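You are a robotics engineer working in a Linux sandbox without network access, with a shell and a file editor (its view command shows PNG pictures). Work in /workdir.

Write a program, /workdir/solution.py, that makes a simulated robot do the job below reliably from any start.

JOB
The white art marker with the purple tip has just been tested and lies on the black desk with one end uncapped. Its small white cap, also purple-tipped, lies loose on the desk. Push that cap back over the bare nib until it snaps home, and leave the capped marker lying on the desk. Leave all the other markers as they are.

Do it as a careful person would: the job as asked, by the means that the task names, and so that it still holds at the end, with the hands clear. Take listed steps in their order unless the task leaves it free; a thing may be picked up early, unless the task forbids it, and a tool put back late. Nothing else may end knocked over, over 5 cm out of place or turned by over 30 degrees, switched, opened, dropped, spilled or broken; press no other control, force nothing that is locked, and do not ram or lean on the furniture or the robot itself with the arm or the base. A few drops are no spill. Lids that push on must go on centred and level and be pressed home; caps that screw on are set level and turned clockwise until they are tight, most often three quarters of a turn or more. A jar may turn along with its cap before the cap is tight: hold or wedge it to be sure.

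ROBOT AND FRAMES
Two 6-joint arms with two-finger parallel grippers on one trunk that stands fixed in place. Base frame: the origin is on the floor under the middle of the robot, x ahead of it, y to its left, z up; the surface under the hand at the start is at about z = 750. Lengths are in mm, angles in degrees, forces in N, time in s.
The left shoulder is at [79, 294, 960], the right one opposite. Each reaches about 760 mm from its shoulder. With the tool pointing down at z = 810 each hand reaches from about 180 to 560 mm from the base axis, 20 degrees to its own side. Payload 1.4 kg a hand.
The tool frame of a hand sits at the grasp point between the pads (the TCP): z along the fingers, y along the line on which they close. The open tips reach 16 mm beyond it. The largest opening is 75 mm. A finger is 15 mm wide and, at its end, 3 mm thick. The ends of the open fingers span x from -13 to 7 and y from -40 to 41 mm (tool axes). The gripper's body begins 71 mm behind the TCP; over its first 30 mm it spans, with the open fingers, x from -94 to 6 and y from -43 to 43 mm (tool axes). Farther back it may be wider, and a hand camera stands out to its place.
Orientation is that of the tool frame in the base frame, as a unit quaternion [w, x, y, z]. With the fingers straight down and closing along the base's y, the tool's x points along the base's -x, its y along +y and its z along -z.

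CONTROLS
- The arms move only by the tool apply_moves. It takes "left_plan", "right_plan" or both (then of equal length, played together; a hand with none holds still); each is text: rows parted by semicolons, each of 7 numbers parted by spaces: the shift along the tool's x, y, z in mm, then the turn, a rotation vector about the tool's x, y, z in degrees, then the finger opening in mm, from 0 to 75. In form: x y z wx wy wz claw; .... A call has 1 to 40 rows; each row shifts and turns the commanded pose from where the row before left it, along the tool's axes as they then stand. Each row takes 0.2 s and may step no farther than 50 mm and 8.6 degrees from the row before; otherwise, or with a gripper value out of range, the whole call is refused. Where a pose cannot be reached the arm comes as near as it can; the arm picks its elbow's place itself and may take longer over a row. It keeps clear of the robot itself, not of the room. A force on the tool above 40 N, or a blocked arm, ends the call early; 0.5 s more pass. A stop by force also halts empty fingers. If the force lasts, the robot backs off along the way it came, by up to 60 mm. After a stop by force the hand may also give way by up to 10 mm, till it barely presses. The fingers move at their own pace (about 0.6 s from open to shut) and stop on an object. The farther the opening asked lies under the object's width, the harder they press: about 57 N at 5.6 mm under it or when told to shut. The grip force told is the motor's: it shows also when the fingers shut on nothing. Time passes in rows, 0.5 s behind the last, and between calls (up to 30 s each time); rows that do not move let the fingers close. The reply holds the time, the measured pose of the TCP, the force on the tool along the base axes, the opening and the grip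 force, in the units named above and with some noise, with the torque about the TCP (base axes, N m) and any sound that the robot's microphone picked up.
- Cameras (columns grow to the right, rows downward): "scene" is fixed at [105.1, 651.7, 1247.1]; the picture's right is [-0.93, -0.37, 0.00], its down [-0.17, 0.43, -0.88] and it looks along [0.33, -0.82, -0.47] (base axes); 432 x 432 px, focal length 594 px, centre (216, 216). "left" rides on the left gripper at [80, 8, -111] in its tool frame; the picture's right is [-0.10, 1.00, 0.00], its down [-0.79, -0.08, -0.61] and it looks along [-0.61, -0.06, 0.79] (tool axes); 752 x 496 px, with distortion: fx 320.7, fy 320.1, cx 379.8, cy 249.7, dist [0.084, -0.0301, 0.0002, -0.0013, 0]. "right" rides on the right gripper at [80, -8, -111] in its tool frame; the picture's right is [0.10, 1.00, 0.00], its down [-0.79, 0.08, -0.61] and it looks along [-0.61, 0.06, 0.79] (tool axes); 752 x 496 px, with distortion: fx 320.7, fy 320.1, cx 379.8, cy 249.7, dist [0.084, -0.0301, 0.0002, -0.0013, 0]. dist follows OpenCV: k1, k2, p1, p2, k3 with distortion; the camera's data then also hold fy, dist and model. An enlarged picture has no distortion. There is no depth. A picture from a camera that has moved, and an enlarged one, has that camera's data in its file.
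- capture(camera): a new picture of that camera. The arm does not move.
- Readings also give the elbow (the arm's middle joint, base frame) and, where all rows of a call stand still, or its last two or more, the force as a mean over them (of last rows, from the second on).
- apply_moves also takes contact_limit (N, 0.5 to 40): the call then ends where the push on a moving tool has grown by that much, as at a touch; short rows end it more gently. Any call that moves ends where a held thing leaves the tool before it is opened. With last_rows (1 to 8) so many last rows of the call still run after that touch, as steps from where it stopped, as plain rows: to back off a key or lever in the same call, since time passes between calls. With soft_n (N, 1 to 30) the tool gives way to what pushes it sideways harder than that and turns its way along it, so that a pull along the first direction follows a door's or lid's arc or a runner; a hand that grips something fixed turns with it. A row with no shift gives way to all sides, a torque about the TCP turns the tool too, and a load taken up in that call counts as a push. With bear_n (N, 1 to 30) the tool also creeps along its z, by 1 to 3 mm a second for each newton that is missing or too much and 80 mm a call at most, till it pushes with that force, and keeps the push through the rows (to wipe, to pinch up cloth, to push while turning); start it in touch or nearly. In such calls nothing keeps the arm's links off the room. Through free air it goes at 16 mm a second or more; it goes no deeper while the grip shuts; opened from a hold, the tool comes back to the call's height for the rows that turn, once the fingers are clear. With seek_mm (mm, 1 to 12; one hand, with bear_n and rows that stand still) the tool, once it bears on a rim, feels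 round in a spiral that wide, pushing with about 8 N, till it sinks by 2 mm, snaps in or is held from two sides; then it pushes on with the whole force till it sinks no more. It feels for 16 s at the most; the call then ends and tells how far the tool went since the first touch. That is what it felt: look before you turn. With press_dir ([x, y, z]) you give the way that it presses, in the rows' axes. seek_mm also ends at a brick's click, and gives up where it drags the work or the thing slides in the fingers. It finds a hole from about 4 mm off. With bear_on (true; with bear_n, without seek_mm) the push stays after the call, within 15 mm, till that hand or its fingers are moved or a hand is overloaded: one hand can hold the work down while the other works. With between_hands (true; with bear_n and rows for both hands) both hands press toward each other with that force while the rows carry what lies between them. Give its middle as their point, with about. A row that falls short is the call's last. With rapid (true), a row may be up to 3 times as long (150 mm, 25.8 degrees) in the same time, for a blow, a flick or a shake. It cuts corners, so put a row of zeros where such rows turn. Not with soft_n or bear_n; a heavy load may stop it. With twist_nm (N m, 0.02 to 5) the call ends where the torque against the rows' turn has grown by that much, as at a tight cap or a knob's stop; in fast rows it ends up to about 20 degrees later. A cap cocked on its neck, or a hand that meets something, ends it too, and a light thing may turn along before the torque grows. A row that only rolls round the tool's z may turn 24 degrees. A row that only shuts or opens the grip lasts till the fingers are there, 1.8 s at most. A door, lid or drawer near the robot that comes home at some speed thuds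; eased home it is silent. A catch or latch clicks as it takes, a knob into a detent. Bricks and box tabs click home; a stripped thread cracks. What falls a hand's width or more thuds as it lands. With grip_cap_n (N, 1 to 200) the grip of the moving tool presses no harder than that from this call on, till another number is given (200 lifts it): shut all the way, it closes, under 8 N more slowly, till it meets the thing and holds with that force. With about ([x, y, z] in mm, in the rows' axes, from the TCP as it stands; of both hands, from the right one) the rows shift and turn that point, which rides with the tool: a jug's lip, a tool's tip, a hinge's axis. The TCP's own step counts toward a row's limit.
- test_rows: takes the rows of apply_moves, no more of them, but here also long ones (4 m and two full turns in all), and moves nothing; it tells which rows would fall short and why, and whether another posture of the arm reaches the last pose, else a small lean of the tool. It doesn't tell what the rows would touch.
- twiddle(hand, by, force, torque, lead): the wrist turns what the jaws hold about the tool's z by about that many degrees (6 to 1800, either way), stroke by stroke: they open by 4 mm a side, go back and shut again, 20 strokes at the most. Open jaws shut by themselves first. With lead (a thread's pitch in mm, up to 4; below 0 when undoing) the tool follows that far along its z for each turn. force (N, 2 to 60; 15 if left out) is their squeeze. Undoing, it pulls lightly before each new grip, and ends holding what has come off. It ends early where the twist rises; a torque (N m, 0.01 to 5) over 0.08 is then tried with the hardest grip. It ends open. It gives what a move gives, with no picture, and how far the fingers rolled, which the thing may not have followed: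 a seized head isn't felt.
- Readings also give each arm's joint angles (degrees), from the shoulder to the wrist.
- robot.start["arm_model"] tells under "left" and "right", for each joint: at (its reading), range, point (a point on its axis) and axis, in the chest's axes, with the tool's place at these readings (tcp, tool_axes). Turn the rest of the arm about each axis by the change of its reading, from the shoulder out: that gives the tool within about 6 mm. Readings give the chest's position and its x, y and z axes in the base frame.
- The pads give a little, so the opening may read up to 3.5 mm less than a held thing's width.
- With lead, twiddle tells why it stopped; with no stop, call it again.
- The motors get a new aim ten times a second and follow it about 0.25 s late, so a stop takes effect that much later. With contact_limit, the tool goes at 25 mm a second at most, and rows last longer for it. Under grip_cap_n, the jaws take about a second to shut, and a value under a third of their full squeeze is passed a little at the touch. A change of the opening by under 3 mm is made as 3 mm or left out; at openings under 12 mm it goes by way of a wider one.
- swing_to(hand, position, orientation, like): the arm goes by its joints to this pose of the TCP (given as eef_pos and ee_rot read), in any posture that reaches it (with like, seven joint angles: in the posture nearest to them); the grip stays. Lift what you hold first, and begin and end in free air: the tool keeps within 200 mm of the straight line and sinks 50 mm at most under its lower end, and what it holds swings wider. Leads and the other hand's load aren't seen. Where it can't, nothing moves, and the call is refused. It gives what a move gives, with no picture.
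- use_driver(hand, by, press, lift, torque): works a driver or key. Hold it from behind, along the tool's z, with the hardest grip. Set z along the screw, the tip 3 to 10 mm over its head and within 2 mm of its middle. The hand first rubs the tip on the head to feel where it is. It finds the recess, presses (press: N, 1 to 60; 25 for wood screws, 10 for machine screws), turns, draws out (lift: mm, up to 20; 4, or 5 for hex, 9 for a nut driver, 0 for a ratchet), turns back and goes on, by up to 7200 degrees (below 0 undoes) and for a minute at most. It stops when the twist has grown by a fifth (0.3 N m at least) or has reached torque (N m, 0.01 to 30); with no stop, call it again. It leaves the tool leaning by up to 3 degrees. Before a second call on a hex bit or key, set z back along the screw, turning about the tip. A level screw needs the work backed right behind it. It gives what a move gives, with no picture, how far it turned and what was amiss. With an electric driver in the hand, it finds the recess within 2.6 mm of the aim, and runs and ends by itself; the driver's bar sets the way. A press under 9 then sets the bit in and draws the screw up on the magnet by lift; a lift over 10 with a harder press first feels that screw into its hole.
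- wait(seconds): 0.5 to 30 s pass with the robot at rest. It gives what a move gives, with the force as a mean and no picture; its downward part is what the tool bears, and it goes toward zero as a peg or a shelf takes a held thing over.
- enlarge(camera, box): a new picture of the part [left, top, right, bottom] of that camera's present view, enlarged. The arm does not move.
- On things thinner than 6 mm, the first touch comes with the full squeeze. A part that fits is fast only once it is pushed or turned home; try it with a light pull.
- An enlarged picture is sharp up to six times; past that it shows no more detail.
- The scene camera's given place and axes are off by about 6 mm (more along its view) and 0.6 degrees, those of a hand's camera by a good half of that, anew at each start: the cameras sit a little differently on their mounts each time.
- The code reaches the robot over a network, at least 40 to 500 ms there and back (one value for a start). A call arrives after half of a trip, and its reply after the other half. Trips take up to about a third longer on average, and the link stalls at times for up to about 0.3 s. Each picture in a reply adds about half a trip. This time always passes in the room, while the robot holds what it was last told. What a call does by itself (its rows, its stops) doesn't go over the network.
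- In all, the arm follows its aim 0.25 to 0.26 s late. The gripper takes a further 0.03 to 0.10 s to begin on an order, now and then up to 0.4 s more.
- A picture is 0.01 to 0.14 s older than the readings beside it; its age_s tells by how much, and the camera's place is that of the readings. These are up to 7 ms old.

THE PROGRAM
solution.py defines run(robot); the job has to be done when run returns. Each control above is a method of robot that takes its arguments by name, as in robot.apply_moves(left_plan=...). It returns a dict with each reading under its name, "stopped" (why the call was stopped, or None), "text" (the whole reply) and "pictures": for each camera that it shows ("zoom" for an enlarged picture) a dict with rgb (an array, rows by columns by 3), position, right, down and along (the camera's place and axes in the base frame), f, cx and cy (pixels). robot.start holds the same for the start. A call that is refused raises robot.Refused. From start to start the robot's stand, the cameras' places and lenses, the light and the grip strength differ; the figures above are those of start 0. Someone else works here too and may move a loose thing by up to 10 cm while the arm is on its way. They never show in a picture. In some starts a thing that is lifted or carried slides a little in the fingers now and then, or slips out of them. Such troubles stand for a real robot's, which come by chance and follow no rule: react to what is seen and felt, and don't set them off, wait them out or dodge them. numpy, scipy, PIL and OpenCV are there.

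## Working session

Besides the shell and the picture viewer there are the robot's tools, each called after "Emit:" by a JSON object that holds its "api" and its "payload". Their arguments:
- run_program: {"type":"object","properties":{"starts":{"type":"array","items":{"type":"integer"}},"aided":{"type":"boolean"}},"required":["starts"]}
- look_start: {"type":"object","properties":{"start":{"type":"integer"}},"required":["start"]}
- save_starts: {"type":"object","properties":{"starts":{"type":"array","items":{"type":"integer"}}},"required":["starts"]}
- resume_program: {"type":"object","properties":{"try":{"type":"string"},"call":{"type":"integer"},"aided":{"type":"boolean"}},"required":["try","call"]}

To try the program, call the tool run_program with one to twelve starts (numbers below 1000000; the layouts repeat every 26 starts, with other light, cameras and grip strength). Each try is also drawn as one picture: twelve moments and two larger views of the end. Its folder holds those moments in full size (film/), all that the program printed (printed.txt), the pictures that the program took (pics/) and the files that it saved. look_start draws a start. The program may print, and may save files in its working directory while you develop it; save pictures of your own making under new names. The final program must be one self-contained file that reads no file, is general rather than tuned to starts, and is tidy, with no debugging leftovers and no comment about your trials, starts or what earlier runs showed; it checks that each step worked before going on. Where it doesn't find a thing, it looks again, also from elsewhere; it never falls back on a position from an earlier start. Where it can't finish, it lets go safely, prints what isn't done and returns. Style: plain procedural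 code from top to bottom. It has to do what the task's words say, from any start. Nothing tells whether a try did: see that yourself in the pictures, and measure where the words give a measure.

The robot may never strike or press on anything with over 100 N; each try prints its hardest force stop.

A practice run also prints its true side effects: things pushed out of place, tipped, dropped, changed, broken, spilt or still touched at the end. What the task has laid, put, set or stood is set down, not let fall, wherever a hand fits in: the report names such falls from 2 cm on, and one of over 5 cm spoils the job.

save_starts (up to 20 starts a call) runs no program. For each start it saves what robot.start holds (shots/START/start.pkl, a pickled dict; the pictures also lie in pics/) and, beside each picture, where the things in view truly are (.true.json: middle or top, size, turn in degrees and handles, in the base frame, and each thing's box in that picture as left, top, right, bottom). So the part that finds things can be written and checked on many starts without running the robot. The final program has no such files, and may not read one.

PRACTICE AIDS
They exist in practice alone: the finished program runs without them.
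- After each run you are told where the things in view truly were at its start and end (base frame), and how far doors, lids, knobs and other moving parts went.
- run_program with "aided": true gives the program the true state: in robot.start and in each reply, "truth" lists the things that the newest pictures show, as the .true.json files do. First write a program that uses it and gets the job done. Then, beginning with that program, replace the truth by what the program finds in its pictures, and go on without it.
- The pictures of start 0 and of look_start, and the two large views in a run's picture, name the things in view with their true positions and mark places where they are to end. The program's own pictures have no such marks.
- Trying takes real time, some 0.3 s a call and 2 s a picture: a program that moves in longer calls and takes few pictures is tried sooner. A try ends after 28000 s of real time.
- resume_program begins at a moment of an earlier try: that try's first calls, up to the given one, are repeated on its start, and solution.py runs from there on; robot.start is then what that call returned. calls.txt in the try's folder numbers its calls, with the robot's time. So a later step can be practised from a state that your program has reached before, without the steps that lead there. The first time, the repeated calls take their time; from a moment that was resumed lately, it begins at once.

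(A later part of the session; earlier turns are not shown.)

```bash
cd /workdir; ls; cat dev/build.sh; cat dev/p0_dbg.py dev/draw.py dev/p1_head.py dev/p2_vision.py
```

```text
dev
pics
runs
shots
solution.py
start0
cd /workdir
if [ "$1" = final ]; then cat dev/p1_head.py dev/p2_vision.py dev/p3_arm.py dev/p4_task.py | grep -v '#D$' > solution.py
else cat dev/p1_head.py dev/p2_vision.py dev/draw.py dev/p0_dbg.py dev/p3_arm.py dev/p4_task.py > solution.py; fi
python3 -c "import ast;ast.parse(open('/workdir/solution.py').read())"
np.set_printoptions(precision=2, suppress=True, linewidth=200, legacy="1.25")
DBG = dict(n=0, t=0.0)
KNOWN = ("clock", "left_", "right_", "chest", "left joints", "right joints")
def dbg_reply(reply, moves):
    DBG["t"] = reply["clock"]
    extra = [l for l in reply["text"].split("\n") if not l.startswith(KNOWN)]
    for hand, path in moves:
        n = hand["name"]
        goal = pose_for(hand, path[-1])
        print("t=%.1f %s rows %d at %s cmd-off %s op %.1f/%.0f F %s" % (reply["clock"], n, len(path), hand["pose"][0], goal[0] - hand["pose"][0], reply[n + "_opening"], reply[n + "_grasp_force"], reply[n + "_wrist_force"]))
    if extra or reply["stopped"]:
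        print("   !!", reply["stopped"], extra)
    if reply.get("truth"):
        print("   truth", [(t["name"][:6], t["centre"], t.get("yaw"), t.get("tilt")) for t in reply["truth"] if "purple" in t["name"] or "fine" in t["name"]])
def dbg_pic(tag, pic, items):
    DBG["n"] += 1
    im = overlay(pic, items)
    cv2.putText(im, "%d %s t=%.0f " % (DBG["n"], tag, DBG["t"]) + " ".join("%.2f" % f["support"] for _, f in items), (5, 490), 0, 0.9, (255, 255, 0), 2)
    cv2.imwrite("ov_%03d_%s.jpg" % (DBG["n"], tag), im[..., ::-1])
    print("   pic", DBG["n"], tag, [(b["name"], "%.2f" % f["support"], np.round(f["point"], 1).tolist(), np.round(f["axis"], 2).tolist()) for b, f in items])
def overlay(pic, items, scale=1):
    im = pic["rgb"].copy()
    if scale != 1: im = cv2.resize(im, None, fx=scale, fy=scale, interpolation=cv2.INTER_CUBIC)
    for body, f in items:
        X = outline(body, f["point"], f["axis"], pic["position"])[0]
        for uv, ok in zip(project(pic, X) * scale, f["held"]):
            cv2.circle(im, (int(np.clip(uv[0],-999,9999)), int(np.clip(uv[1],-999,9999))), 2, (0, 255, 0) if ok else (255, 0, 0), -1)
    return im
"""Push the loose cap back on the purple-tipped art marker and leave the marker on the desk.

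The left hand holds the marker and the right hand the cap, each with the working end toward
its own camera. The two cameras then watch the joint from two sides and steer the parts into
line. Lengths are in mm, angles in degrees, forces in N.
"""
import cv2
import numpy as np
from scipy.ndimage import gaussian_filter1d, map_coordinates
from scipy.spatial.transform import Rotation

UP = np.array([0.0, 0.0, 1.0])
DESK_Z = 750.0
REST_Z = DESK_Z + 7.0           # axis height of a lying marker or cap

# The parts are round bodies. A pose is (point, axis): the point is the nib's tip or the middle
# of the cap's mouth, the axis points out of that end, and s runs from there into the body.
# sides: s and radius at both ends of a stretch, its colour, the number of samples on it.
# rims: s, radius, colour, the way it faces along the axis, whether the body ends there.
WHITE, PURPLE = 0, 1
SEAT = 22.0                     # s on the marker where the mouth of a closed cap sits
MARKER = dict(
    name="marker", length=143.0,
    sides=[(2.0, 1.1, 5.0, 1.55, PURPLE, 2), (7.5, 3.4, 10.5, 3.7, WHITE, 3),
           (14.0, 5.1, 19.5, 5.1, WHITE, 5), (26.0, 7.3, 108.0, 7.3, WHITE, 24),
           (115.0, 7.3, 134.0, 7.3, WHITE, 5), (138.5, 6.7, 141.5, 6.1, PURPLE, 2)],
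    rims=[(0.2, 0.3, PURPLE, 1, True), (23.4, 7.3, WHITE, 1, False),
          (110.7, 7.3, WHITE, -1, False), (137.0, 7.2, WHITE, -1, False),
          (143.0, 5.6, PURPLE, -1, True)])
CAP = dict(
    name="cap", length=31.0,
    sides=[(1.0, 7.3, 24.0, 7.3, WHITE, 16), (26.5, 6.7, 29.5, 6.1, PURPLE, 3)],
    rims=[(0.0, 7.2, WHITE, 1, True), (25.0, 7.2, WHITE, -1, False),
          (31.0, 5.6, PURPLE, -1, True)])
RIM_ANGLES = np.radians(np.linspace(-54, 54, 7))


# ---------------------------------------------------------------- geometry

def unit(v):
    return v / np.linalg.norm(v, axis=-1, keepdims=True)


def turn(axis, degrees):
    return Rotation.from_rotvec(np.radians(degrees) * np.asarray(axis, float)).as_matrix()


def heading(azimuth, pitch=0.0):
    azimuth, pitch = np.radians(azimuth), np.radians(pitch)
    return np.array([np.cos(pitch) * np.cos(azimuth), np.cos(pitch) * np.sin(azimuth), np.sin(pitch)])


def angle_between(a, b):
    return np.degrees(np.arccos(np.clip(a @ b, -1, 1)))


# ---------------------------------------------------------------- pictures

def project(pic, points):
    d = points - pic["position"]
    depth = np.maximum(d @ pic["along"], 1.0)
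    x, y = d @ pic["right"] / depth, d @ pic["down"] / depth
    if pic.get("dist") is not None:
        k1, k2, p1, p2, k3 = pic["dist"]
        r2 = np.minimum(x * x + y * y, 2.5)
        gain = 1 + k1 * r2 + k2 * r2 ** 2 + k3 * r2 ** 3
        x, y = (x * gain + 2 * p1 * x * y + p2 * (r2 + 2 * x * x),
                y * gain + p1 * (r2 + 2 * y * y) + 2 * p2 * x * y)
    return np.stack([pic["cx"] + pic["f"] * x, pic["cy"] + pic.get("fy", pic["f"]) * y], -1)


def sight_line(pic, pixel):
    x = (pixel[0] - pic["cx"]) / pic["f"]
    y = (pixel[1] - pic["cy"]) / pic.get("fy", pic["f"])
    if pic.get("dist") is not None:
        x, y = cv2.undistortPoints(np.array([[[x, y]]]), np.eye(3), np.array(pic["dist"], float))[0, 0]
    return unit(pic["along"] + x * pic["right"] + y * pic["down"])


def prepare(pic):
    """Add the two layers that the parts are found in: brightness and purpleness."""
    rgb = cv2.GaussianBlur(pic["rgb"].astype(np.float32), (0, 0), 0.7)
    coarse = rgb[::4, ::4].reshape(-1, 3) + 5
    rgb /= np.clip(np.median(coarse / coarse[:, 1:2], axis=0), 0.75, 1.33).astype(np.float32)
    red, green, blue = cv2.split(rgb)
    purple = np.minimum(blue - green, 2.2 * (red - green)) / (blue + green + 30)
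    purple[red > 1.15 * blue + 8] = 0
    return dict(pic, layers=np.stack([green, np.maximum(purple, 0)]))


def sample(pic, points, colour):
    """The value of each point in its layer; nan outside the picture."""
    pixels = project(pic, points) - 0.5
    values = np.empty(pixels.shape[:-1])
    colour = np.broadcast_to(colour, values.shape)
    for layer in (WHITE, PURPLE):
        chosen = colour == layer
        values[chosen] = map_coordinates(pic["layers"][layer], pixels[chosen].T[::-1], order=1, cval=np.nan)
    return values


def contrast(inner, outer, colour):
    return np.where(colour == WHITE, (inner - outer) / (inner + outer + 20), 0.7 * (inner - outer))


def outline(body, point, axis, eye):
    """Edge points of a body as seen from eye, their outward normals, colours, s and radii.

    point and axis may be stacks of poses."""
    point, axis = np.asarray(point)[..., None, :], np.asarray(axis)[..., None, :]
    eye_along = np.sum((eye - point) * axis, -1)
    radial = eye - point - eye_along[..., None] * axis
    toward = unit(radial)
    across = np.cross(axis, toward)

    s, r, slope, colour, side = np.array(
        [(s0 + (s1 - s0) * t, r0 + (r1 - r0) * t, (r1 - r0) / (s1 - s0), c, side)
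         for s0, r0, s1, r1, c, n in body["sides"] for t in np.linspace(0, 1, n) for side in (-1, 1)]).T
    cos = np.clip((r - slope * (s + eye_along)) / np.linalg.norm(radial, axis=-1), -0.95, 0.95)
    spoke = cos[..., None] * toward + (side * np.sqrt(1 - cos ** 2))[..., None] * across
    side_points = point - s[:, None] * axis + r[:, None] * spoke
    side_normals = unit(spoke + slope[:, None] * axis)

    rim_s, rim_r, rim_colour, facing, ends, theta = np.array(
        [(*rim, a) for rim in body["rims"] for a in (RIM_ANGLES if rim[1] > 1 else [0, 0])], float).T
    theta = theta + np.pi * (ends * facing * (eye_along + rim_s) > 0)
    spoke = np.cos(theta)[..., None] * toward + np.sin(theta)[..., None] * across
    rim_points = point - rim_s[:, None] * axis + rim_r[:, None] * spoke
    rim_normals = unit(np.cross(np.cross(axis, spoke), rim_points - eye))
    rim_normals *= np.sign(facing * np.sum(rim_normals * axis, -1))[..., None]

    return (np.concatenate([side_points, rim_points], -2), np.concatenate([side_normals, rim_normals], -2),
            np.r_[colour, rim_colour].astype(int), np.r_[s, rim_s], np.r_[r, 0 * rim_r])


def likeness(pic, body, points, axes):
    """A rough score, up to 1, for each of many poses."""
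    edge, normal, colour, _, _ = outline(body, points, axes, pic["position"])
    inner, outer = sample(pic, edge - 1.8 * normal, colour), sample(pic, edge + 1.8 * normal, colour)
    votes = np.nan_to_num(np.tanh(contrast(inner, outer, colour) / 0.2))
    return 0.75 * votes[..., colour == WHITE].mean(-1) + 0.25 * votes[..., colour == PURPLE].mean(-1)


def find_edges(pic, edge, normal, colour, reach, blur):
    """How far along its normal each edge point really lies, and whether an edge shows there."""
    step = blur / 2
    count = int(reach / step) + 4
    offsets = np.arange(-count, count + 1) * step
    values = sample(pic, edge[:, None] + offsets[:, None] * normal[:, None], colour[:, None])
    in_view = ~np.isnan(values).any(1)
    values = np.nan_to_num(values)
    fall = -gaussian_filter1d(values, 2, axis=1, order=1, mode="nearest")
    best = 4 + np.argmax((fall * np.exp(-0.5 * (offsets / reach) ** 2))[:, 4:-4], axis=1)
    rows = np.arange(len(edge))
    before, peak, after = (fall[rows, best + k] for k in (-1, 0, 1))
    shift = np.clip(0.5 * (after - before) / np.maximum(2 * peak - before - after, 1e-6), -1, 1)
    strength = contrast(values[rows, best - 4], values[rows, best + 4], colour)
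    return offsets[best] + step * shift, in_view & (strength > 0.055), in_view


def fit(pic, body, point, axis, depth_sd=15.0, tilt_sd=6.0):
    """Lay the body's outline on the edges in the picture, starting from a near pose.

    The distance and the tilt along the line of sight are drawn toward their first values."""
    eye = pic["position"]
    middle = point - axis * body["length"] / 2
    first_middle, first_axis = middle, axis
    view = unit(middle - eye)
    pixel = (middle - eye) @ pic["along"] / pic["f"]
    swell = 0.0
    for reach in (4.0, 3.0, 2.2, 1.5, 1.2, 0.9, 0.9):
        blur = max(0.7 * pixel, 0.12 * reach)
        edge, normal, colour, s, radius = outline(body, middle + axis * body["length"] / 2, axis, eye)
        wide = (radius > 7).astype(float)
        edge = edge + swell * wide[:, None] * normal
        offset, seen, in_view = find_edges(pic, edge, normal, colour, max(reach, 2 * pixel), blur)
        sideways = unit(np.cross(axis, view))
        inward = np.cross(sideways, axis)
        moment = np.cross(edge - middle, normal)
        jacobian = np.c_[normal, moment @ sideways, moment @ inward, wide]
        prior = np.zeros((6, 6))
        prior[:3, :3] = np.eye(3) / 30 + np.outer(view, view) / depth_sd
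        prior[3, 3], prior[4, 4], prior[5, 5] = 1 / np.radians(tilt_sd), 1 / np.radians(30), 1 / 0.06
        back = np.cross(axis, first_axis)
        pull = prior @ np.r_[first_middle - middle, back @ sideways, back @ inward, -swell]
        change = np.zeros(6)
        for scale in (reach, reach / 2, reach / 3, reach / 4):
            weight = seen / (1 + ((offset - jacobian @ change) / scale) ** 2) / 0.6
            change = np.linalg.lstsq(np.r_[jacobian * weight[:, None], prior],
                                     np.r_[offset * weight, pull], rcond=None)[0]
        middle = middle + change[:3]
        axis = Rotation.from_rotvec(change[3] * sideways + change[4] * inward).apply(axis)
        swell += change[5]
    held = seen & (np.abs(offset - jacobian @ change) < max(0.5, 0.7 * pixel))
    return dict(point=middle + axis * body["length"] / 2, axis=axis, eye=eye, support=held.mean(),
                in_view=in_view.mean(), held=held, s=s, colour=colour)


def search(pic, body, point, axis, spread, twist=8.0, **priors):
    """Fit a body that lies within spread mm and twist degrees of a pose, across the view."""
    middle = point - axis * body["length"] / 2
    view = unit(middle - pic["position"])
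    sideways = unit(np.cross(axis, view))
    steps = np.arange(-spread, spread + 0.1, 2.0)
    shifts = np.array([a * sideways + b * np.cross(sideways, view) for a in steps for b in steps])
    turns = np.linspace(-twist, twist, 1 + 2 * int(np.ceil(twist * body["length"] / 330)))
    axes = np.repeat([turn(view, a) @ axis for a in turns], len(shifts), 0)
    points = middle + np.tile(shifts, (len(turns), 1)) + axes * body["length"] / 2
    scores = np.concatenate([likeness(pic, body, points[i:i + 1000], axes[i:i + 1000])
                             for i in range(0, len(points), 1000)])
    fits = []
    for _ in range(3):
        best = np.argmax(scores)
        fits.append(fit(pic, body, points[best], axes[best], **priors))
        scores[np.linalg.norm(points - points[best], axis=1) < 3.5] = -1
    return max(fits, key=lambda found: found["support"])


def runs_on(pic, cap):
    """Whether a white barrel goes on from this cap's mouth, or that place is out of view."""
    view = unit(cap["point"] - pic["position"])
    sideways = unit(np.cross(cap["axis"], view))
    line = cap["point"] + np.array([-8, -4, 0, 3, 12, 16, 20, 24.0])[:, None] * np.cross(view, sideways)
    middle, one, other = (sample(pic, line + k * sideways, WHITE) for k in (0, -11, 11))
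    if np.isnan(middle[:5]).any():
        return True
    beyond = np.nanmedian(middle[4:])
    return beyond > 0.65 * middle[:4].max() and beyond > 1.2 * np.nanmedian(np.fmin(one, other)[4:])


def fit_from_purple_end(pic, body, end, axes):
    """The best fit of a body whose purple end shows at a place, over the given axes."""
    eye = pic["position"]
    ends = np.repeat([eye + k * (end - eye) for k in (0.88, 0.94, 1.0, 1.06, 1.12)], len(axes), 0)
    axes = np.tile(axes, (5, 1))
    points = ends + axes * (body["length"] - 2.5)
    best = np.argmax(likeness(pic, body, points, axes))
    return fit(pic, body, points[best], axes[best], tilt_sd=4.0)


def find_on_desk(pic):
    """The markers and loose caps with a purple end that a picture shows on the desk, best first."""
    finds = {"marker": [], "cap": []}
    eye = pic["position"]
    flat = np.array([heading(a) for a in np.arange(0, 360, 1.5)])
    upright = np.array([-UP] + [heading(a, p) for a in range(0, 360, 30) for p in (-86, -82)])
    _, _, stats, centres = cv2.connectedComponentsWithStats((pic["layers"][PURPLE] > 0.13).astype(np.uint8))
    for area, centre in zip(stats[1:, cv2.CC_STAT_AREA], centres[1:] + 0.5):
        ray = sight_line(pic, centre)
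        if ray[2] > -0.2:
            continue
        spot = eye + ray * (REST_Z - eye[2]) / ray[2]
        size = area * ((spot - eye) @ pic["along"] / pic["f"]) ** 2
        if not (22 < size < 700 and 150 < spot[0] < 590 and -330 < spot[1] < 420):
            continue
        marker = fit_from_purple_end(pic, MARKER, spot, flat)
        if marker["support"] > 0.5:
            finds["marker"].append(marker)
            continue
        top = eye + ray * (DESK_Z + CAP["length"] - 2.5 - eye[2]) / ray[2]
        caps = [cap for cap, slope in ((fit_from_purple_end(pic, CAP, top, upright), -1),
                                       (fit_from_purple_end(pic, CAP, spot, flat[::5]), 0))
                if cap["support"] > 0.45 and abs(cap["axis"][2] - slope) < 0.25 and not runs_on(pic, cap)]
        if caps:
            finds["cap"].append(max(caps, key=lambda cap: cap["support"]))
    return {name: sorted(found, key=lambda f: -f["support"]) for name, found in finds.items()}
```

```bash
cd /workdir; cat dev/p3_arm.py
```

```text
# ---------------------------------------------------------------- arms

JOINT_LOW = np.array([-148, -88, 2, -88, 2, -118.0])
JOINT_HIGH = np.array([173, 118, 175, 88, 178, 118.0])
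JOINT_STIFFNESS = np.array([80, 80, 80, 10, 10, 10.0])      # N m per radian
JOINT_PLAY = np.array([0.3, 0.55, 0.4, 0.5, 0.4, 0.35])     # how far friction holds a joint back
UPPER_ARM, FOREARM, ELBOW_BEND, WRIST_LINK = 264.0, 252.2, 13.75, 74.0
WRIST = np.array([-44.0, 0.0, -166.4])                      # in the tool frame
HAND_HULL = np.array(
    [(x, y, z) for x in (-94, 6) for y in (-50, 50) for z in (-71, -101)]
    + [(100, y, z) for y in (-25, 25) for z in (-95, -135)]
    + [(-44 + 45 * np.cos(t), 55 * np.sin(t), z) for t in np.arange(8) * np.pi / 4 for z in (-150, -240)])
STAND_X, STAND_BOTTOM, STAND_TOP = 182.0, 845.0, 895.0      # the plate that carries the arms
SHUT, AJAR, OPEN = 0.0, 38.0, 75.0


class Setback(Exception):
    """A step did not work; the job goes on from whatever the hands then hold."""


def read_pose(reply, name):
    w, x, y, z = reply[name + "_ee_rot"]
    return np.array(reply[name + "_eef_pos"], float), Rotation.from_quat([x, y, z, w]).as_matrix()


def camera_axes(pic):
    return Rotation.from_matrix(np.c_[pic["right"], pic["down"], pic["along"]]).as_matrix()


def new_hand(robot, name):
    start = robot.start
    position, rotation = read_pose(start, name)
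    pic = start["pictures"][name]
    base = np.array(start["arm_model"][name]["point"][0]) + start["chest position"]
    return dict(
        robot=robot, name=name, sign=1 if name == "right" else -1,
        shoulder=np.array([base[0], base[1], start["chest position"][2]]),
        pose=(position, rotation), command=(position, rotation), claw=OPEN, opening=OPEN,
        lag=np.array([-JOINT_PLAY, JOINT_PLAY]), held=None,
        lens=pic, mount=rotation.T @ (pic["position"] - position),
        mount_axes=rotation.T @ camera_axes(pic), mount_error=np.zeros(3))


def joints_for(hand, position, rotation):
    sign, z = hand["sign"], rotation[:, 2]
    wrist = position + rotation @ WRIST - hand["shoulder"]
    yaw = np.degrees(np.arctan2(wrist[1], wrist[0]))
    ahead, normal = heading(yaw), heading(yaw + 90)
    link = unit(z - (z @ normal) * normal)
    span = wrist - WRIST_LINK * link - 20 * ahead
    reach = np.linalg.norm(span)
    elbow = np.arccos(np.clip((UPPER_ARM ** 2 + FOREARM ** 2 - reach ** 2) / (2 * UPPER_ARM * FOREARM), -1, 1))
    rise = np.arctan2(span[2], span @ ahead) + np.arcsin(FOREARM * np.sin(elbow) / reach)
    q2, q3 = 90 - np.degrees(rise), 180 - np.degrees(elbow) + ELBOW_BEND
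    pitch = np.degrees(np.arctan2(-link[2], link @ ahead))
    zero = np.cross(normal, link)
    roll = np.degrees(np.arctan2(np.cross(zero, rotation[:, 0]) @ z, zero @ rotation[:, 0]))
    return np.array([sign * yaw, q2, q3, pitch + 90 - q2 - q3,
                     90 - sign * np.degrees(np.arcsin(z @ normal)), sign * roll])


def pose_for(hand, q):
    sign = hand["sign"]
    yaw = sign * q[0]
    normal, link = heading(yaw + 90), heading(yaw, 90 - q[1] - q[2] - q[3])
    wrist = (hand["shoulder"] + 20 * heading(yaw) + UPPER_ARM * heading(yaw, 90 - q[1])
             + FOREARM * heading(yaw, 90 - q[1] - q[2] + ELBOW_BEND) + WRIST_LINK * link)
    swing = np.radians(sign * (90 - q[4]))
    z = np.cos(swing) * link + np.sin(swing) * normal
    x = turn(z, sign * q[5]) @ np.cross(normal, link)
    rotation = np.c_[x, np.cross(z, x), z]
    return wrist - rotation @ WRIST, rotation


def joint_room(hand, position, rotation):
    q = joints_for(hand, position, rotation)
    return min((q - JOINT_LOW).min(), (JOINT_HIGH - q).min(), q[2] - ELBOW_BEND - 15)


def clearance(position, rotation):
    """How far the hand's body and camera are from the desk and from the robot's stand."""
    x, _, z = (position + HAND_HULL @ rotation.T).T
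    return min(z.min() - DESK_Z, np.max([x - STAND_X, z - STAND_TOP, STAND_BOTTOM - z], 0).min())


def row_between(a, b, claw):
    return [*(a[1].T @ (b[0] - a[0])), *Rotation.from_matrix(a[1].T @ b[1]).as_rotvec(degrees=True), claw]


def send(moves, **options):
    """Play commanded joint paths, given as (hand, path) pairs of equal length."""
    plans = {}
    for hand, path in moves:
        poses = [hand["command"]] + [pose_for(hand, np.clip(q, JOINT_LOW + 1, JOINT_HIGH - 1)) for q in path]
        rows = [row_between(a, b, hand["claw"]) for a, b in zip(poses, poses[1:])]
        plans[hand["name"] + "_plan"] = "; ".join(" ".join("%.4f" % v for v in row) for row in rows)
    reply = moves[0][0]["robot"].apply_moves(**plans, **options)
    for hand, path in moves:
        hand["pose"] = read_pose(reply, hand["name"])
        hand["opening"] = reply[hand["name"] + "_opening"]
        hand["command"] = pose_for(hand, np.clip(path[-1], JOINT_LOW + 1, JOINT_HIGH - 1))
        if reply["stopped"]:
            hand["command"] = hand["pose"]
    dbg_reply(reply, moves)  #D
    if reply["stopped"]:
        raise Setback("the move was stopped: %s" % reply["stopped"])
    return reply


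def led_path(hand, path):
    """The commands for a joint path: each joint is led by as much as friction holds it back."""
    here = joints_for(hand, *hand["pose"])
    lead = np.clip(joints_for(hand, *hand["command"]) - here, *hand["lag"])
    commands = []
    for q in path:
        moving = np.abs(q - here) > 0.03
        lead = np.where(moving, np.where(q > here, hand["lag"][1], hand["lag"][0]), lead)
        here = np.where(moving, q, here)
        commands.append(q + lead)
    return commands


def follow(*moves, learn=True):
    """Move hands along joint paths, and learn from where they come to rest how far they lag."""
    count = max(len(path) for _, path in moves)
    moves = [(hand, [joints_for(hand, *hand["pose"])] + path + path[-1:] * (count - len(path)))
             for hand, path in moves]
    commands = [(hand, led_path(hand, path[1:])) for hand, path in moves]
    for first in range(0, count, 40):
        reply = send([(hand, path[first:first + 40]) for hand, path in commands])
    for hand, path in moves if learn else ():
        now = joints_for(hand, *hand["pose"])
        lead = joints_for(hand, *hand["command"]) - now
        for j in range(6):
            travel = now[j] - path[max(0, count - 4)][j] if count > 6 else now[j] - path[0][j]
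            way = int(lead[j] > hand["lag"][:, j].mean())
            if abs(travel) > 0.06 and (travel > 0) == way:
                hand["lag"][way, j] = np.clip(lead[j], -3, 3)
        hand["lag"] = np.array([np.minimum(hand["lag"][0], lead), np.maximum(hand["lag"][1], lead)]).clip(-3, 3)
    return reply


def eased(count):
    t = np.arange(1, count + 1) / count
    return t * t * (3 - 2 * t)


def line_to(hand, position, rotation, pace=25.0):
    """A joint path on which the tool goes straight, by at most pace mm a row."""
    start, first = hand["pose"]
    spin = Rotation.from_matrix(rotation @ first.T).as_rotvec()
    count = 1 + int(1.5 * max(np.linalg.norm(position - start) / pace, np.degrees(np.linalg.norm(spin)) / 5))
    return [joints_for(hand, start + t * (position - start), Rotation.from_rotvec(t * spin).as_matrix() @ first)
            for t in eased(count)]


def arc_to(hand, position, rotation, lowest):
    """A joint path for a far move: the wrist turns the way that its joints allow."""
    first, last = joints_for(hand, *hand["pose"]), joints_for(hand, position, rotation)
    start = hand["pose"][0]
    count = 2 + int(1.5 * max(np.linalg.norm(position - start) / 30, np.linalg.norm((last - first)[3:]) / 5.5,
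                              np.abs(last - first).max() / 5))
    path = []
    for t in eased(count):
        place, attitude = start + t * (position - start), pose_for(hand, first + t * (last - first))[1]
        place[2] = max(place[2], min(lowest, start[2] + 400 * t, position[2] + 400 * (1 - t)))
        path.append(joints_for(hand, place, attitude))
    return path


def go(hand, position, rotation, pace=25.0, learn=True):
    return follow((hand, line_to(hand, position, rotation, pace)), learn=learn)


def travel(hand, position, rotation, lowest=0.0):
    return follow((hand, arc_to(hand, position, rotation, lowest)))


def go_exactly(hand, position, rotation, pace=25.0, tolerance=0.7):
    for _ in range(3):
        go(hand, position, rotation, pace)
        miss = row_between(hand["pose"], (position, rotation), 0)
        if np.linalg.norm(miss[:3]) < tolerance and np.linalg.norm(miss[3:]) < tolerance:
            break


def set_claw(hand, claw):
    hand["claw"] = claw
    return send([(hand, [joints_for(hand, *hand["command"])] * 3)])


def grip_axes(way, camera_side, lean):
    """The tool's attitude when a part points along way, lean degrees from the fingers' direction
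    toward the camera, and the camera sits on camera_side of the part's axis."""
    camera_side = unit(camera_side - (camera_side @ way) * way)
    return np.c_[camera_side, np.cross(way, camera_side), way] @ turn([0, 1, 0], -lean)


# ---------------------------------------------------------------- hand cameras

FINGERTIP = np.array([5.5, 1.65, 16.0])     # the corner that a camera sees, y from the pad's face


def camera_now(hand):
    position, rotation = hand["pose"]
    right, down, along = (rotation @ hand["mount_axes"]).T
    return dict(hand["lens"], position=position + rotation @ (hand["mount"] + hand["mount_error"]),
                right=right, down=down, along=along)


def take_picture(hand, points=None, margin=0.0):
    """A picture, enlarged around the points if given. It also tells where the tool was."""
    if points is None:
        pic = hand["robot"].capture(camera=hand["name"])["pictures"][hand["name"]]
    else:
        lens = camera_now(hand)
        size = np.array(lens["rgb"].shape[1::-1])
        pixels = project(lens, np.array(points))
        pad = margin * lens["f"] / np.linalg.norm(np.array(points) - lens["position"], axis=1)[:, None]
        low = np.clip((pixels - pad).min(0), 0, size - 40)
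        high = np.clip((pixels + pad).max(0), low + 40, size)
        box = [int(v) for v in (*low, *high)]
        pic = hand["robot"].enlarge(camera=hand["name"], box=box)["pictures"]["zoom"]
    rotation = camera_axes(pic) @ hand["mount_axes"].T
    tool = (pic["position"] - rotation @ hand["mount"], rotation)
    return prepare(dict(pic, position=pic["position"] + rotation @ hand["mount_error"], tool=tool))


def fingertip_pixels(pic):
    """The tips of the two fingers where they stand dark before a light background, or None."""
    grey = cv2.GaussianBlur(pic["layers"][WHITE], (0, 0), 1.0).clip(0, 255).astype(np.uint8)
    level, light = cv2.threshold(grey, 0, 1, cv2.THRESH_OTSU)
    _, labels, stats, _ = cv2.connectedComponentsWithStats(1 - light)
    height, width = grey.shape
    fingers = [i for i, (x, y, w, h, area) in enumerate(stats)
               if i and y > 3 and y + h == height and h > 50 and w < width / 2]
    if len(fingers) != 2:
        return None
    tips = []
    for i in sorted(fingers, key=lambda i: stats[i, cv2.CC_STAT_LEFT]):
        rows, columns = np.nonzero(labels == i)
        end = rows < rows.min() + pic["f"] / 135
        tips.append([columns[end].mean() + 0.5, rows.min() + 0.5])
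    return np.array(tips)


def calibrate_camera(hand):
    """Find where the camera really sits on the hand, from the open fingertips in its picture."""
    for pitch, azimuth in ((25, 0), (10, 15), (35, -20), (5, -10)):
        place = np.array([470.0, -230.0 * hand["sign"], 930.0])
        travel(hand, place, grip_axes(heading(azimuth, -pitch), -UP, 0))
        corners = FINGERTIP + [0, hand["opening"] / 2, 0]
        corners = corners * np.array([[1, -1, 1], [1, 1, 1]])
        pic = take_picture(hand, hand["pose"][0] + corners @ hand["pose"][1].T, 22.0)
        pixels = fingertip_pixels(pic)
        if pixels is None:
            continue
        position, rotation = pic["tool"]
        across = [np.eye(3) - np.outer(ray, ray) for ray in (sight_line(pic, p) @ rotation for p in pixels)]
        eye = np.linalg.solve(sum(across), sum(a @ c for a, c in zip(across, corners)))
        print("calib", hand["name"], eye - hand["mount"], [np.linalg.norm(a @ (eye - c)) for a, c in zip(across, corners)])  #D
        if np.linalg.norm(eye - hand["mount"]) < 25 and np.linalg.norm(across[0] @ (eye - corners[0])) < 1.5:
            hand["mount_error"] = eye - hand["mount"]
            return
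    print("The %s camera could not be checked against its fingers." % hand["name"])
```

```bash
cd /workdir; cat dev/p4_task.py
```

```text
# ---------------------------------------------------------------- picking up and laying down

LYING_GRIP = {"marker": (90.0, 47.0), "cap": (60.0, 14.0)}      # lean, and s of the fingertips
STANDING_LEAN = 25.0
JOINT_PLACE = np.array([370.0, 205.0, 815.0])
JOINT_AXIS = heading(-78, 17)
CAMERA_ROLL = {"left": 22.0, "right": -62.0}


def rest_pose(hand):
    return np.array([340.0, -290.0 * hand["sign"], 900.0]), grip_axes(-UP, heading(180), 0)


def is_standing(found):
    return found["axis"][2] < -0.7


def ends_of(body, found):
    return [found["point"], found["point"] - body["length"] * found["axis"]]


def survey(hand, body):
    """Look over the desk for a part, from one place after another."""
    side = -hand["sign"]
    for x, y, azimuth in ((370, 70 + 80 * side, 180 - 20 * side), (330, 100 + 150 * side, 180 - 10 * side),
                          (400, 60 - 60 * side, 180 - 30 * side), (450, 60, 180), (300, 60, 180)):
        travel(hand, np.array([x, y, 915.0]), grip_axes(-UP, heading(azimuth), 0), lowest=860)
        pic = take_picture(hand)
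        finds = find_on_desk(pic)[body["name"]]
        dbg_pic("survey", pic, [(body, f) for f in finds])  #D
        for rough in finds:
            found = look_closely(hand, body, rough, 6.0)
            if found:
                return found
    raise Setback("the %s was not found" % body["name"])


def look_closely(hand, body, expected, spread):
    """Find a part on the desk again in an enlarged picture; None if it is not where expected."""
    pic = take_picture(hand, ends_of(body, expected), spread + 14)
    found = search(pic, body, expected["point"], expected["axis"], spread, tilt_sd=4.0)
    dbg_pic("close", pic, [(body, found)])  #D
    return found if found["support"] > 0.55 else None


def look_again(hand, body, expected, spread):
    found = look_closely(hand, body, expected, spread)
    if found is None:
        raise Setback("the %s is no longer where it was seen" % body["name"])
    return found


def grasp_pose(body, found, style):
    """Where the tool must be to take a part. A style is (way, camera side, lean, s), where way is
    1 if the working end is to point toward the camera and -1 if away from it."""
    way, camera_side, lean, s = style
    if is_standing(found):
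        rotation = grip_axes(-UP, camera_side, lean)
        return found["point"] - s * found["axis"] - rotation @ [2.5, 0, 16], rotation
    rotation = grip_axes(way * unit(found["axis"] * [1, 1, 0]), camera_side, lean)
    return found["point"] - s * found["axis"] - 6.5 * UP - rotation @ [-0.5, 0, 16], rotation


def ease_of(hand, position, rotation):
    """The least room, in degrees or mm, that the hand has at a pose and above it."""
    return min(min(joint_room(hand, position + h * UP, rotation), clearance(position + h * UP, rotation))
               for h in (0, 35, 70))


def grasp(hand, body, found, style):
    """Close in on a part by sight, shut the fingers and check that it is between them."""
    position, rotation = grasp_pose(body, found, style)
    hand["claw"] = AJAR
    travel(hand, position + 55 * UP, rotation, lowest=850)
    found = look_again(hand, body, found, 24.0)
    position, rotation = grasp_pose(body, found, style)
    go(hand, position + 27 * UP, rotation)
    for height, tolerance in ((8, None), (0, 1.2), (0, 1.5), (0, 2.5)) if is_standing(found) else ((0, None),):
        found = look_again(hand, body, found, 6.0)
        position, rotation = grasp_pose(body, found, style)
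        print("   grasp miss", row_between(hand["pose"], (position, rotation), 0))  #D
        if tolerance and np.linalg.norm(position - hand["pose"][0]) < tolerance:
            break
        go(hand, position + height * UP, rotation, pace=10.0, learn=is_standing(found))
    if not is_standing(found):
        found = look_again(hand, body, found, 6.0)
        print("   grasp miss", row_between(hand["pose"], grasp_pose(body, found, style), 0))  #D
    set_claw(hand, SHUT)
    if not 9 < hand["opening"] < 18:
        raise Setback("the fingers missed the %s" % body["name"])
    position, rotation = hand["pose"]
    point, axis = rotation.T @ (found["point"] - position), rotation.T @ found["axis"]
    hand["held"] = dict(body=body, point=point * [1, 0, 1], axis=unit(axis * [1, 0, 1]))
    go(hand, position + 20 * UP, rotation, pace=10.0)
    look_in_hand(hand)


def held_pose(hand, tool=None):
    position, rotation = tool or hand["pose"]
    return dict(point=position + rotation @ hand["held"]["point"], axis=rotation @ hand["held"]["axis"])


def keep_held_pose(hand, pic, found):
    position, rotation = pic["tool"]
    hand["held"].update(point=rotation.T @ (found["point"] - position), axis=rotation.T @ found["axis"])
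    print("   held", hand["name"], hand["held"]["point"], hand["held"]["axis"], "lean %.1f" % np.degrees(np.arctan2(*hand["held"]["axis"][[0, 2]])), "support %.2f" % found["support"])  #D


def look_in_hand(hand):
    """See how the part sits in the fingers."""
    body = hand["held"]["body"]
    pic = take_picture(hand, ends_of(body, held_pose(hand)), 20.0)
    expected = held_pose(hand, pic["tool"])
    found = search(pic, body, expected["point"], expected["axis"], 6.0, 4.0, depth_sd=4.0)
    dbg_pic("inhand", pic, [(body, found)])  #D
    if found["support"] < 0.3:
        raise Setback("the %s does not sit in the fingers as expected" % body["name"])
    keep_held_pose(hand, pic, found)


def tool_pose_for(hand, point, axis, camera_side):
    """The tool pose that puts the held part's point and axis there."""
    held = hand["held"]
    own = grip_axes(held["axis"], np.cross([0, 1, 0], held["axis"]) * np.sign(held["axis"][0] + 0.5), 0)
    rotation = grip_axes(axis, camera_side, 0) @ own.T
    return point - rotation @ held["point"], rotation


def lay_down(hand, middle, axis):
    """Carry the held part to a place on the desk, set it down lying and let go."""
    body = hand["held"]["body"]
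    position, rotation = tool_pose_for(hand, middle + axis * body["length"] / 2, axis, UP)
    travel(hand, position + 22 * UP, rotation)
    look_in_hand(hand)
    position, rotation = tool_pose_for(hand, middle + axis * body["length"] / 2, axis, UP)
    for depth in range(-8, 25, 4):
        go(hand, position - depth * UP, rotation, pace=8.0, learn=False)
        print("   down", depth, hand["pose"][0][2] - position[2] + depth)  #D
        if hand["pose"][0][2] - (position[2] - depth) > 3.5:
            break
    else:
        raise Setback("the desk was not felt under the %s" % body["name"])
    lying = held_pose(hand)
    go(hand, *hand["pose"], learn=False)
    hand["held"] = None
    set_claw(hand, AJAR)
    go(hand, hand["pose"][0] + 45 * UP, rotation, pace=15.0)
    return lying


def fetch(hand, body):
    """Take a part with its working end toward the hand's camera. If the wrist cannot turn that
    far, take it the other way round first and lay it down turned."""
    found = survey(hand, body)
    if is_standing(found):
        styles = [(1, heading(a), STANDING_LEAN, 11.0) for a in range(0, 360, 15)]
        style = max(styles, key=lambda style: ease_of(hand, *grasp_pose(body, found, style)))
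    else:
        style = (1, UP, *LYING_GRIP[body["name"]])
        if ease_of(hand, *grasp_pose(body, found, style)) < 8:
            grasp(hand, body, found, (-1, UP, 90.0, body["length"] / 2))
            found = lay_down(hand, np.array([360.0, 230.0, REST_Z]), heading(-100))
    grasp(hand, body, found, style)


# ---------------------------------------------------------------- joining

def camera_side(hand):
    sideways = unit(np.cross(UP, JOINT_AXIS))
    roll = np.radians(CAMERA_ROLL[hand["name"]])
    return np.cos(roll) * np.cross(JOINT_AXIS, sideways) + np.sin(roll) * sideways


def part_of(body, first, last):
    """The stretch of a body between two values of s."""
    sides = [side for side in body["sides"] if side[0] >= first and side[2] <= last]
    return dict(body, sides=sides, rims=[rim for rim in body["rims"] if first <= rim[0] <= last])


def view_joint(hand, gap, spread):
    """The marker and the cap in one hand's picture, the cap's mouth about gap mm before the nib."""
    own = held_pose(hand)
    reach = (-45, 45) if hand["name"] == "left" else (-30, 110 + gap)
    pic = take_picture(hand, [own["point"] + k * own["axis"] for k in reach], 12.0 + spread)
    own = held_pose(hand, pic["tool"])
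    marker_body = part_of(MARKER, 1 - gap if gap < 0 else 0, 200)
    bodies = (marker_body, CAP) if hand["name"] == "left" else (CAP, marker_body)
    mine = search(pic, bodies[0], own["point"], own["axis"], 2.0, 2.0, depth_sd=3.0, tilt_sd=3.0)
    other = search(pic, bodies[1], mine["point"] + gap * mine["axis"], -mine["axis"], spread)
    dbg_pic("joint", pic, [(bodies[0], mine), (bodies[1], other)])  #D
    keep_held_pose(hand, pic, mine)
    return (mine, other) if hand["name"] == "left" else (other, mine)


def misalignment(views):
    """From (marker, cap) pairs, the first by the right camera: the mouth's offset from the nib and
    the cap's tilt from the marker's axis. A view counts across its line of sight only."""
    axis = views[0][0]["axis"]
    offset_weight, offset_sum, tilt_weight, tilt_sum = np.zeros((3, 3)), 0, np.zeros((3, 3)), 0
    for marker, cap in views:
        spin = Rotation.align_vectors([axis], [marker["axis"]])[0].as_matrix()
        ray = spin @ unit(cap["point"] - cap["eye"])
        across = unit(np.cross(axis, ray))
        weight = 0.85 * np.outer(across, across) + 0.15 * np.eye(3) - 0.147 * np.outer(ray, ray)
        offset_weight += weight
        offset_sum += weight @ spin @ (cap["point"] - marker["point"])
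        weight = np.outer(across, across) + 0.01 * np.eye(3)
        tilt_weight += weight
        tilt_sum += weight @ spin @ (-cap["axis"] - marker["axis"])
    return axis, np.linalg.solve(offset_weight, offset_sum), np.linalg.solve(tilt_weight, tilt_sum)


def steer_cap(right, axis, offset, tilt, gap, pace=8.0):
    """Move the cap so that its mouth is on the marker's axis, gap mm before the nib."""
    position, rotation = right["pose"]
    mouth = held_pose(right)["point"]
    spin = Rotation.from_rotvec(np.cross(tilt, axis)).as_matrix()
    go_exactly(right, mouth + gap * axis - offset + spin @ (position - mouth), spin @ rotation, pace, 0.5)


def report(tag, axis, offset, tilt):  #D
    print(tag, "gap %.2f" % (offset @ axis), "lat", offset - (offset @ axis) * axis, "tilt", np.degrees(tilt))  #D
def join(left, right):
    travel(left, *tool_pose_for(left, JOINT_PLACE, JOINT_AXIS, camera_side(left)))
    travel(right, *tool_pose_for(right, JOINT_PLACE + 90 * JOINT_AXIS, -JOINT_AXIS, camera_side(right)), lowest=830)
    go(right, *tool_pose_for(right, JOINT_PLACE + 40 * JOINT_AXIS, -JOINT_AXIS, camera_side(right)))
    axis, offset, tilt = misalignment([view_joint(right, 40, 34.0)])
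    report("far", axis, offset, tilt)  #D
    steer_cap(right, axis, offset, tilt, 14)
    gap = 14
    for goal in (5, 3, 3, -4, -9, -15, -18):
        axis, offset, tilt = misalignment([view_joint(right, gap, 8.0 if gap > 10 else 3.0), view_joint(left, gap, 8.0 if gap > 10 else 3.0)])
        report("near", axis, offset, tilt)  #D
        steer_cap(right, axis, offset, tilt, goal)
        gap = goal
    axis, offset, tilt = misalignment([view_joint(right, gap, 3.0), view_joint(left, gap, 3.0)])
    report("in", axis, offset, tilt)  #D
    press(left, right, axis)
    axis, offset, tilt = misalignment([view_joint(right, -21, 4.0), view_joint(left, -21, 4.0)])
    report("after", axis, offset, tilt)  #D


def joint_give(hand, q, point, force):
    """How far each joint's command must lead for the hand to exert a force at a point."""
    position, rotation = pose_for(hand, q)
    local = rotation.T @ (point - position)
    torques = []
    for nudge in np.eye(6) * 0.01:
        moved, turned = pose_for(hand, q + nudge)
        torques.append(force @ (moved + turned @ local - point) / np.radians(0.01) / 1000)
    return np.degrees(np.array(torques) / JOINT_STIFFNESS)


def press(left, right, axis):
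    hands = (left, right)
    rest = [joints_for(h, *h["command"]) for h in hands]
    now = [joints_for(h, *h["pose"]) for h in hands]
    poses = [h["pose"] for h in hands]
    ways = (held_pose(left)["axis"], -axis)
    give = [joint_give(h, q, held_pose(h)["point"], way) for h, q, way in zip(hands, now, ways)]
    print("give", give)  #D
    force = 0.0
    for goal in (5, 10, 15, 20, 25, 30):
        forces = np.linspace(force, goal, 4)[1:]
        reply = send([(h, [q + f * g for f in forces] + [q + goal * g] * 2) for h, q, g in zip(hands, rest, give)])
        force = goal
        for h, p, way, q in zip(hands, poses, ways, now):  #D
            d = h["pose"][0] - p[0]  #D
            print("  F", goal, h["name"], "axial %.1f" % (d @ way), d - (d @ way) * way, np.array(row_between(p, h["pose"], 0)[3:6]), joints_for(h, *h["pose"]) - q, "meanF", reply.get(h["name"] + "_mean force"))  #D
        report("  press", *misalignment([view_joint(right, -20, 4.0), view_joint(left, -20, 4.0)]))  #D
        if "click" in reply["text"]:
            break
    send([(h, [q + f * g for f in np.linspace(force, 0, 12)[1:]]) for h, q, g in zip(hands, rest, give)])


def run(robot):
    left, right = new_hand(robot, "left"), new_hand(robot, "right")
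    for hand in (left, right):
        calibrate_camera(hand)
    travel(right, *rest_pose(right))
    fetch(left, MARKER)
    fetch(right, CAP)
    join(left, right)
    right["held"] = None
    set_claw(right, AJAR)
    go(right, right["pose"][0] + 60 * JOINT_AXIS, right["pose"][1])
    travel(right, *rest_pose(right))
    lay_down(left, np.array([360.0, 200.0, REST_Z]), heading(-100))
    travel(left, *rest_pose(left))
```

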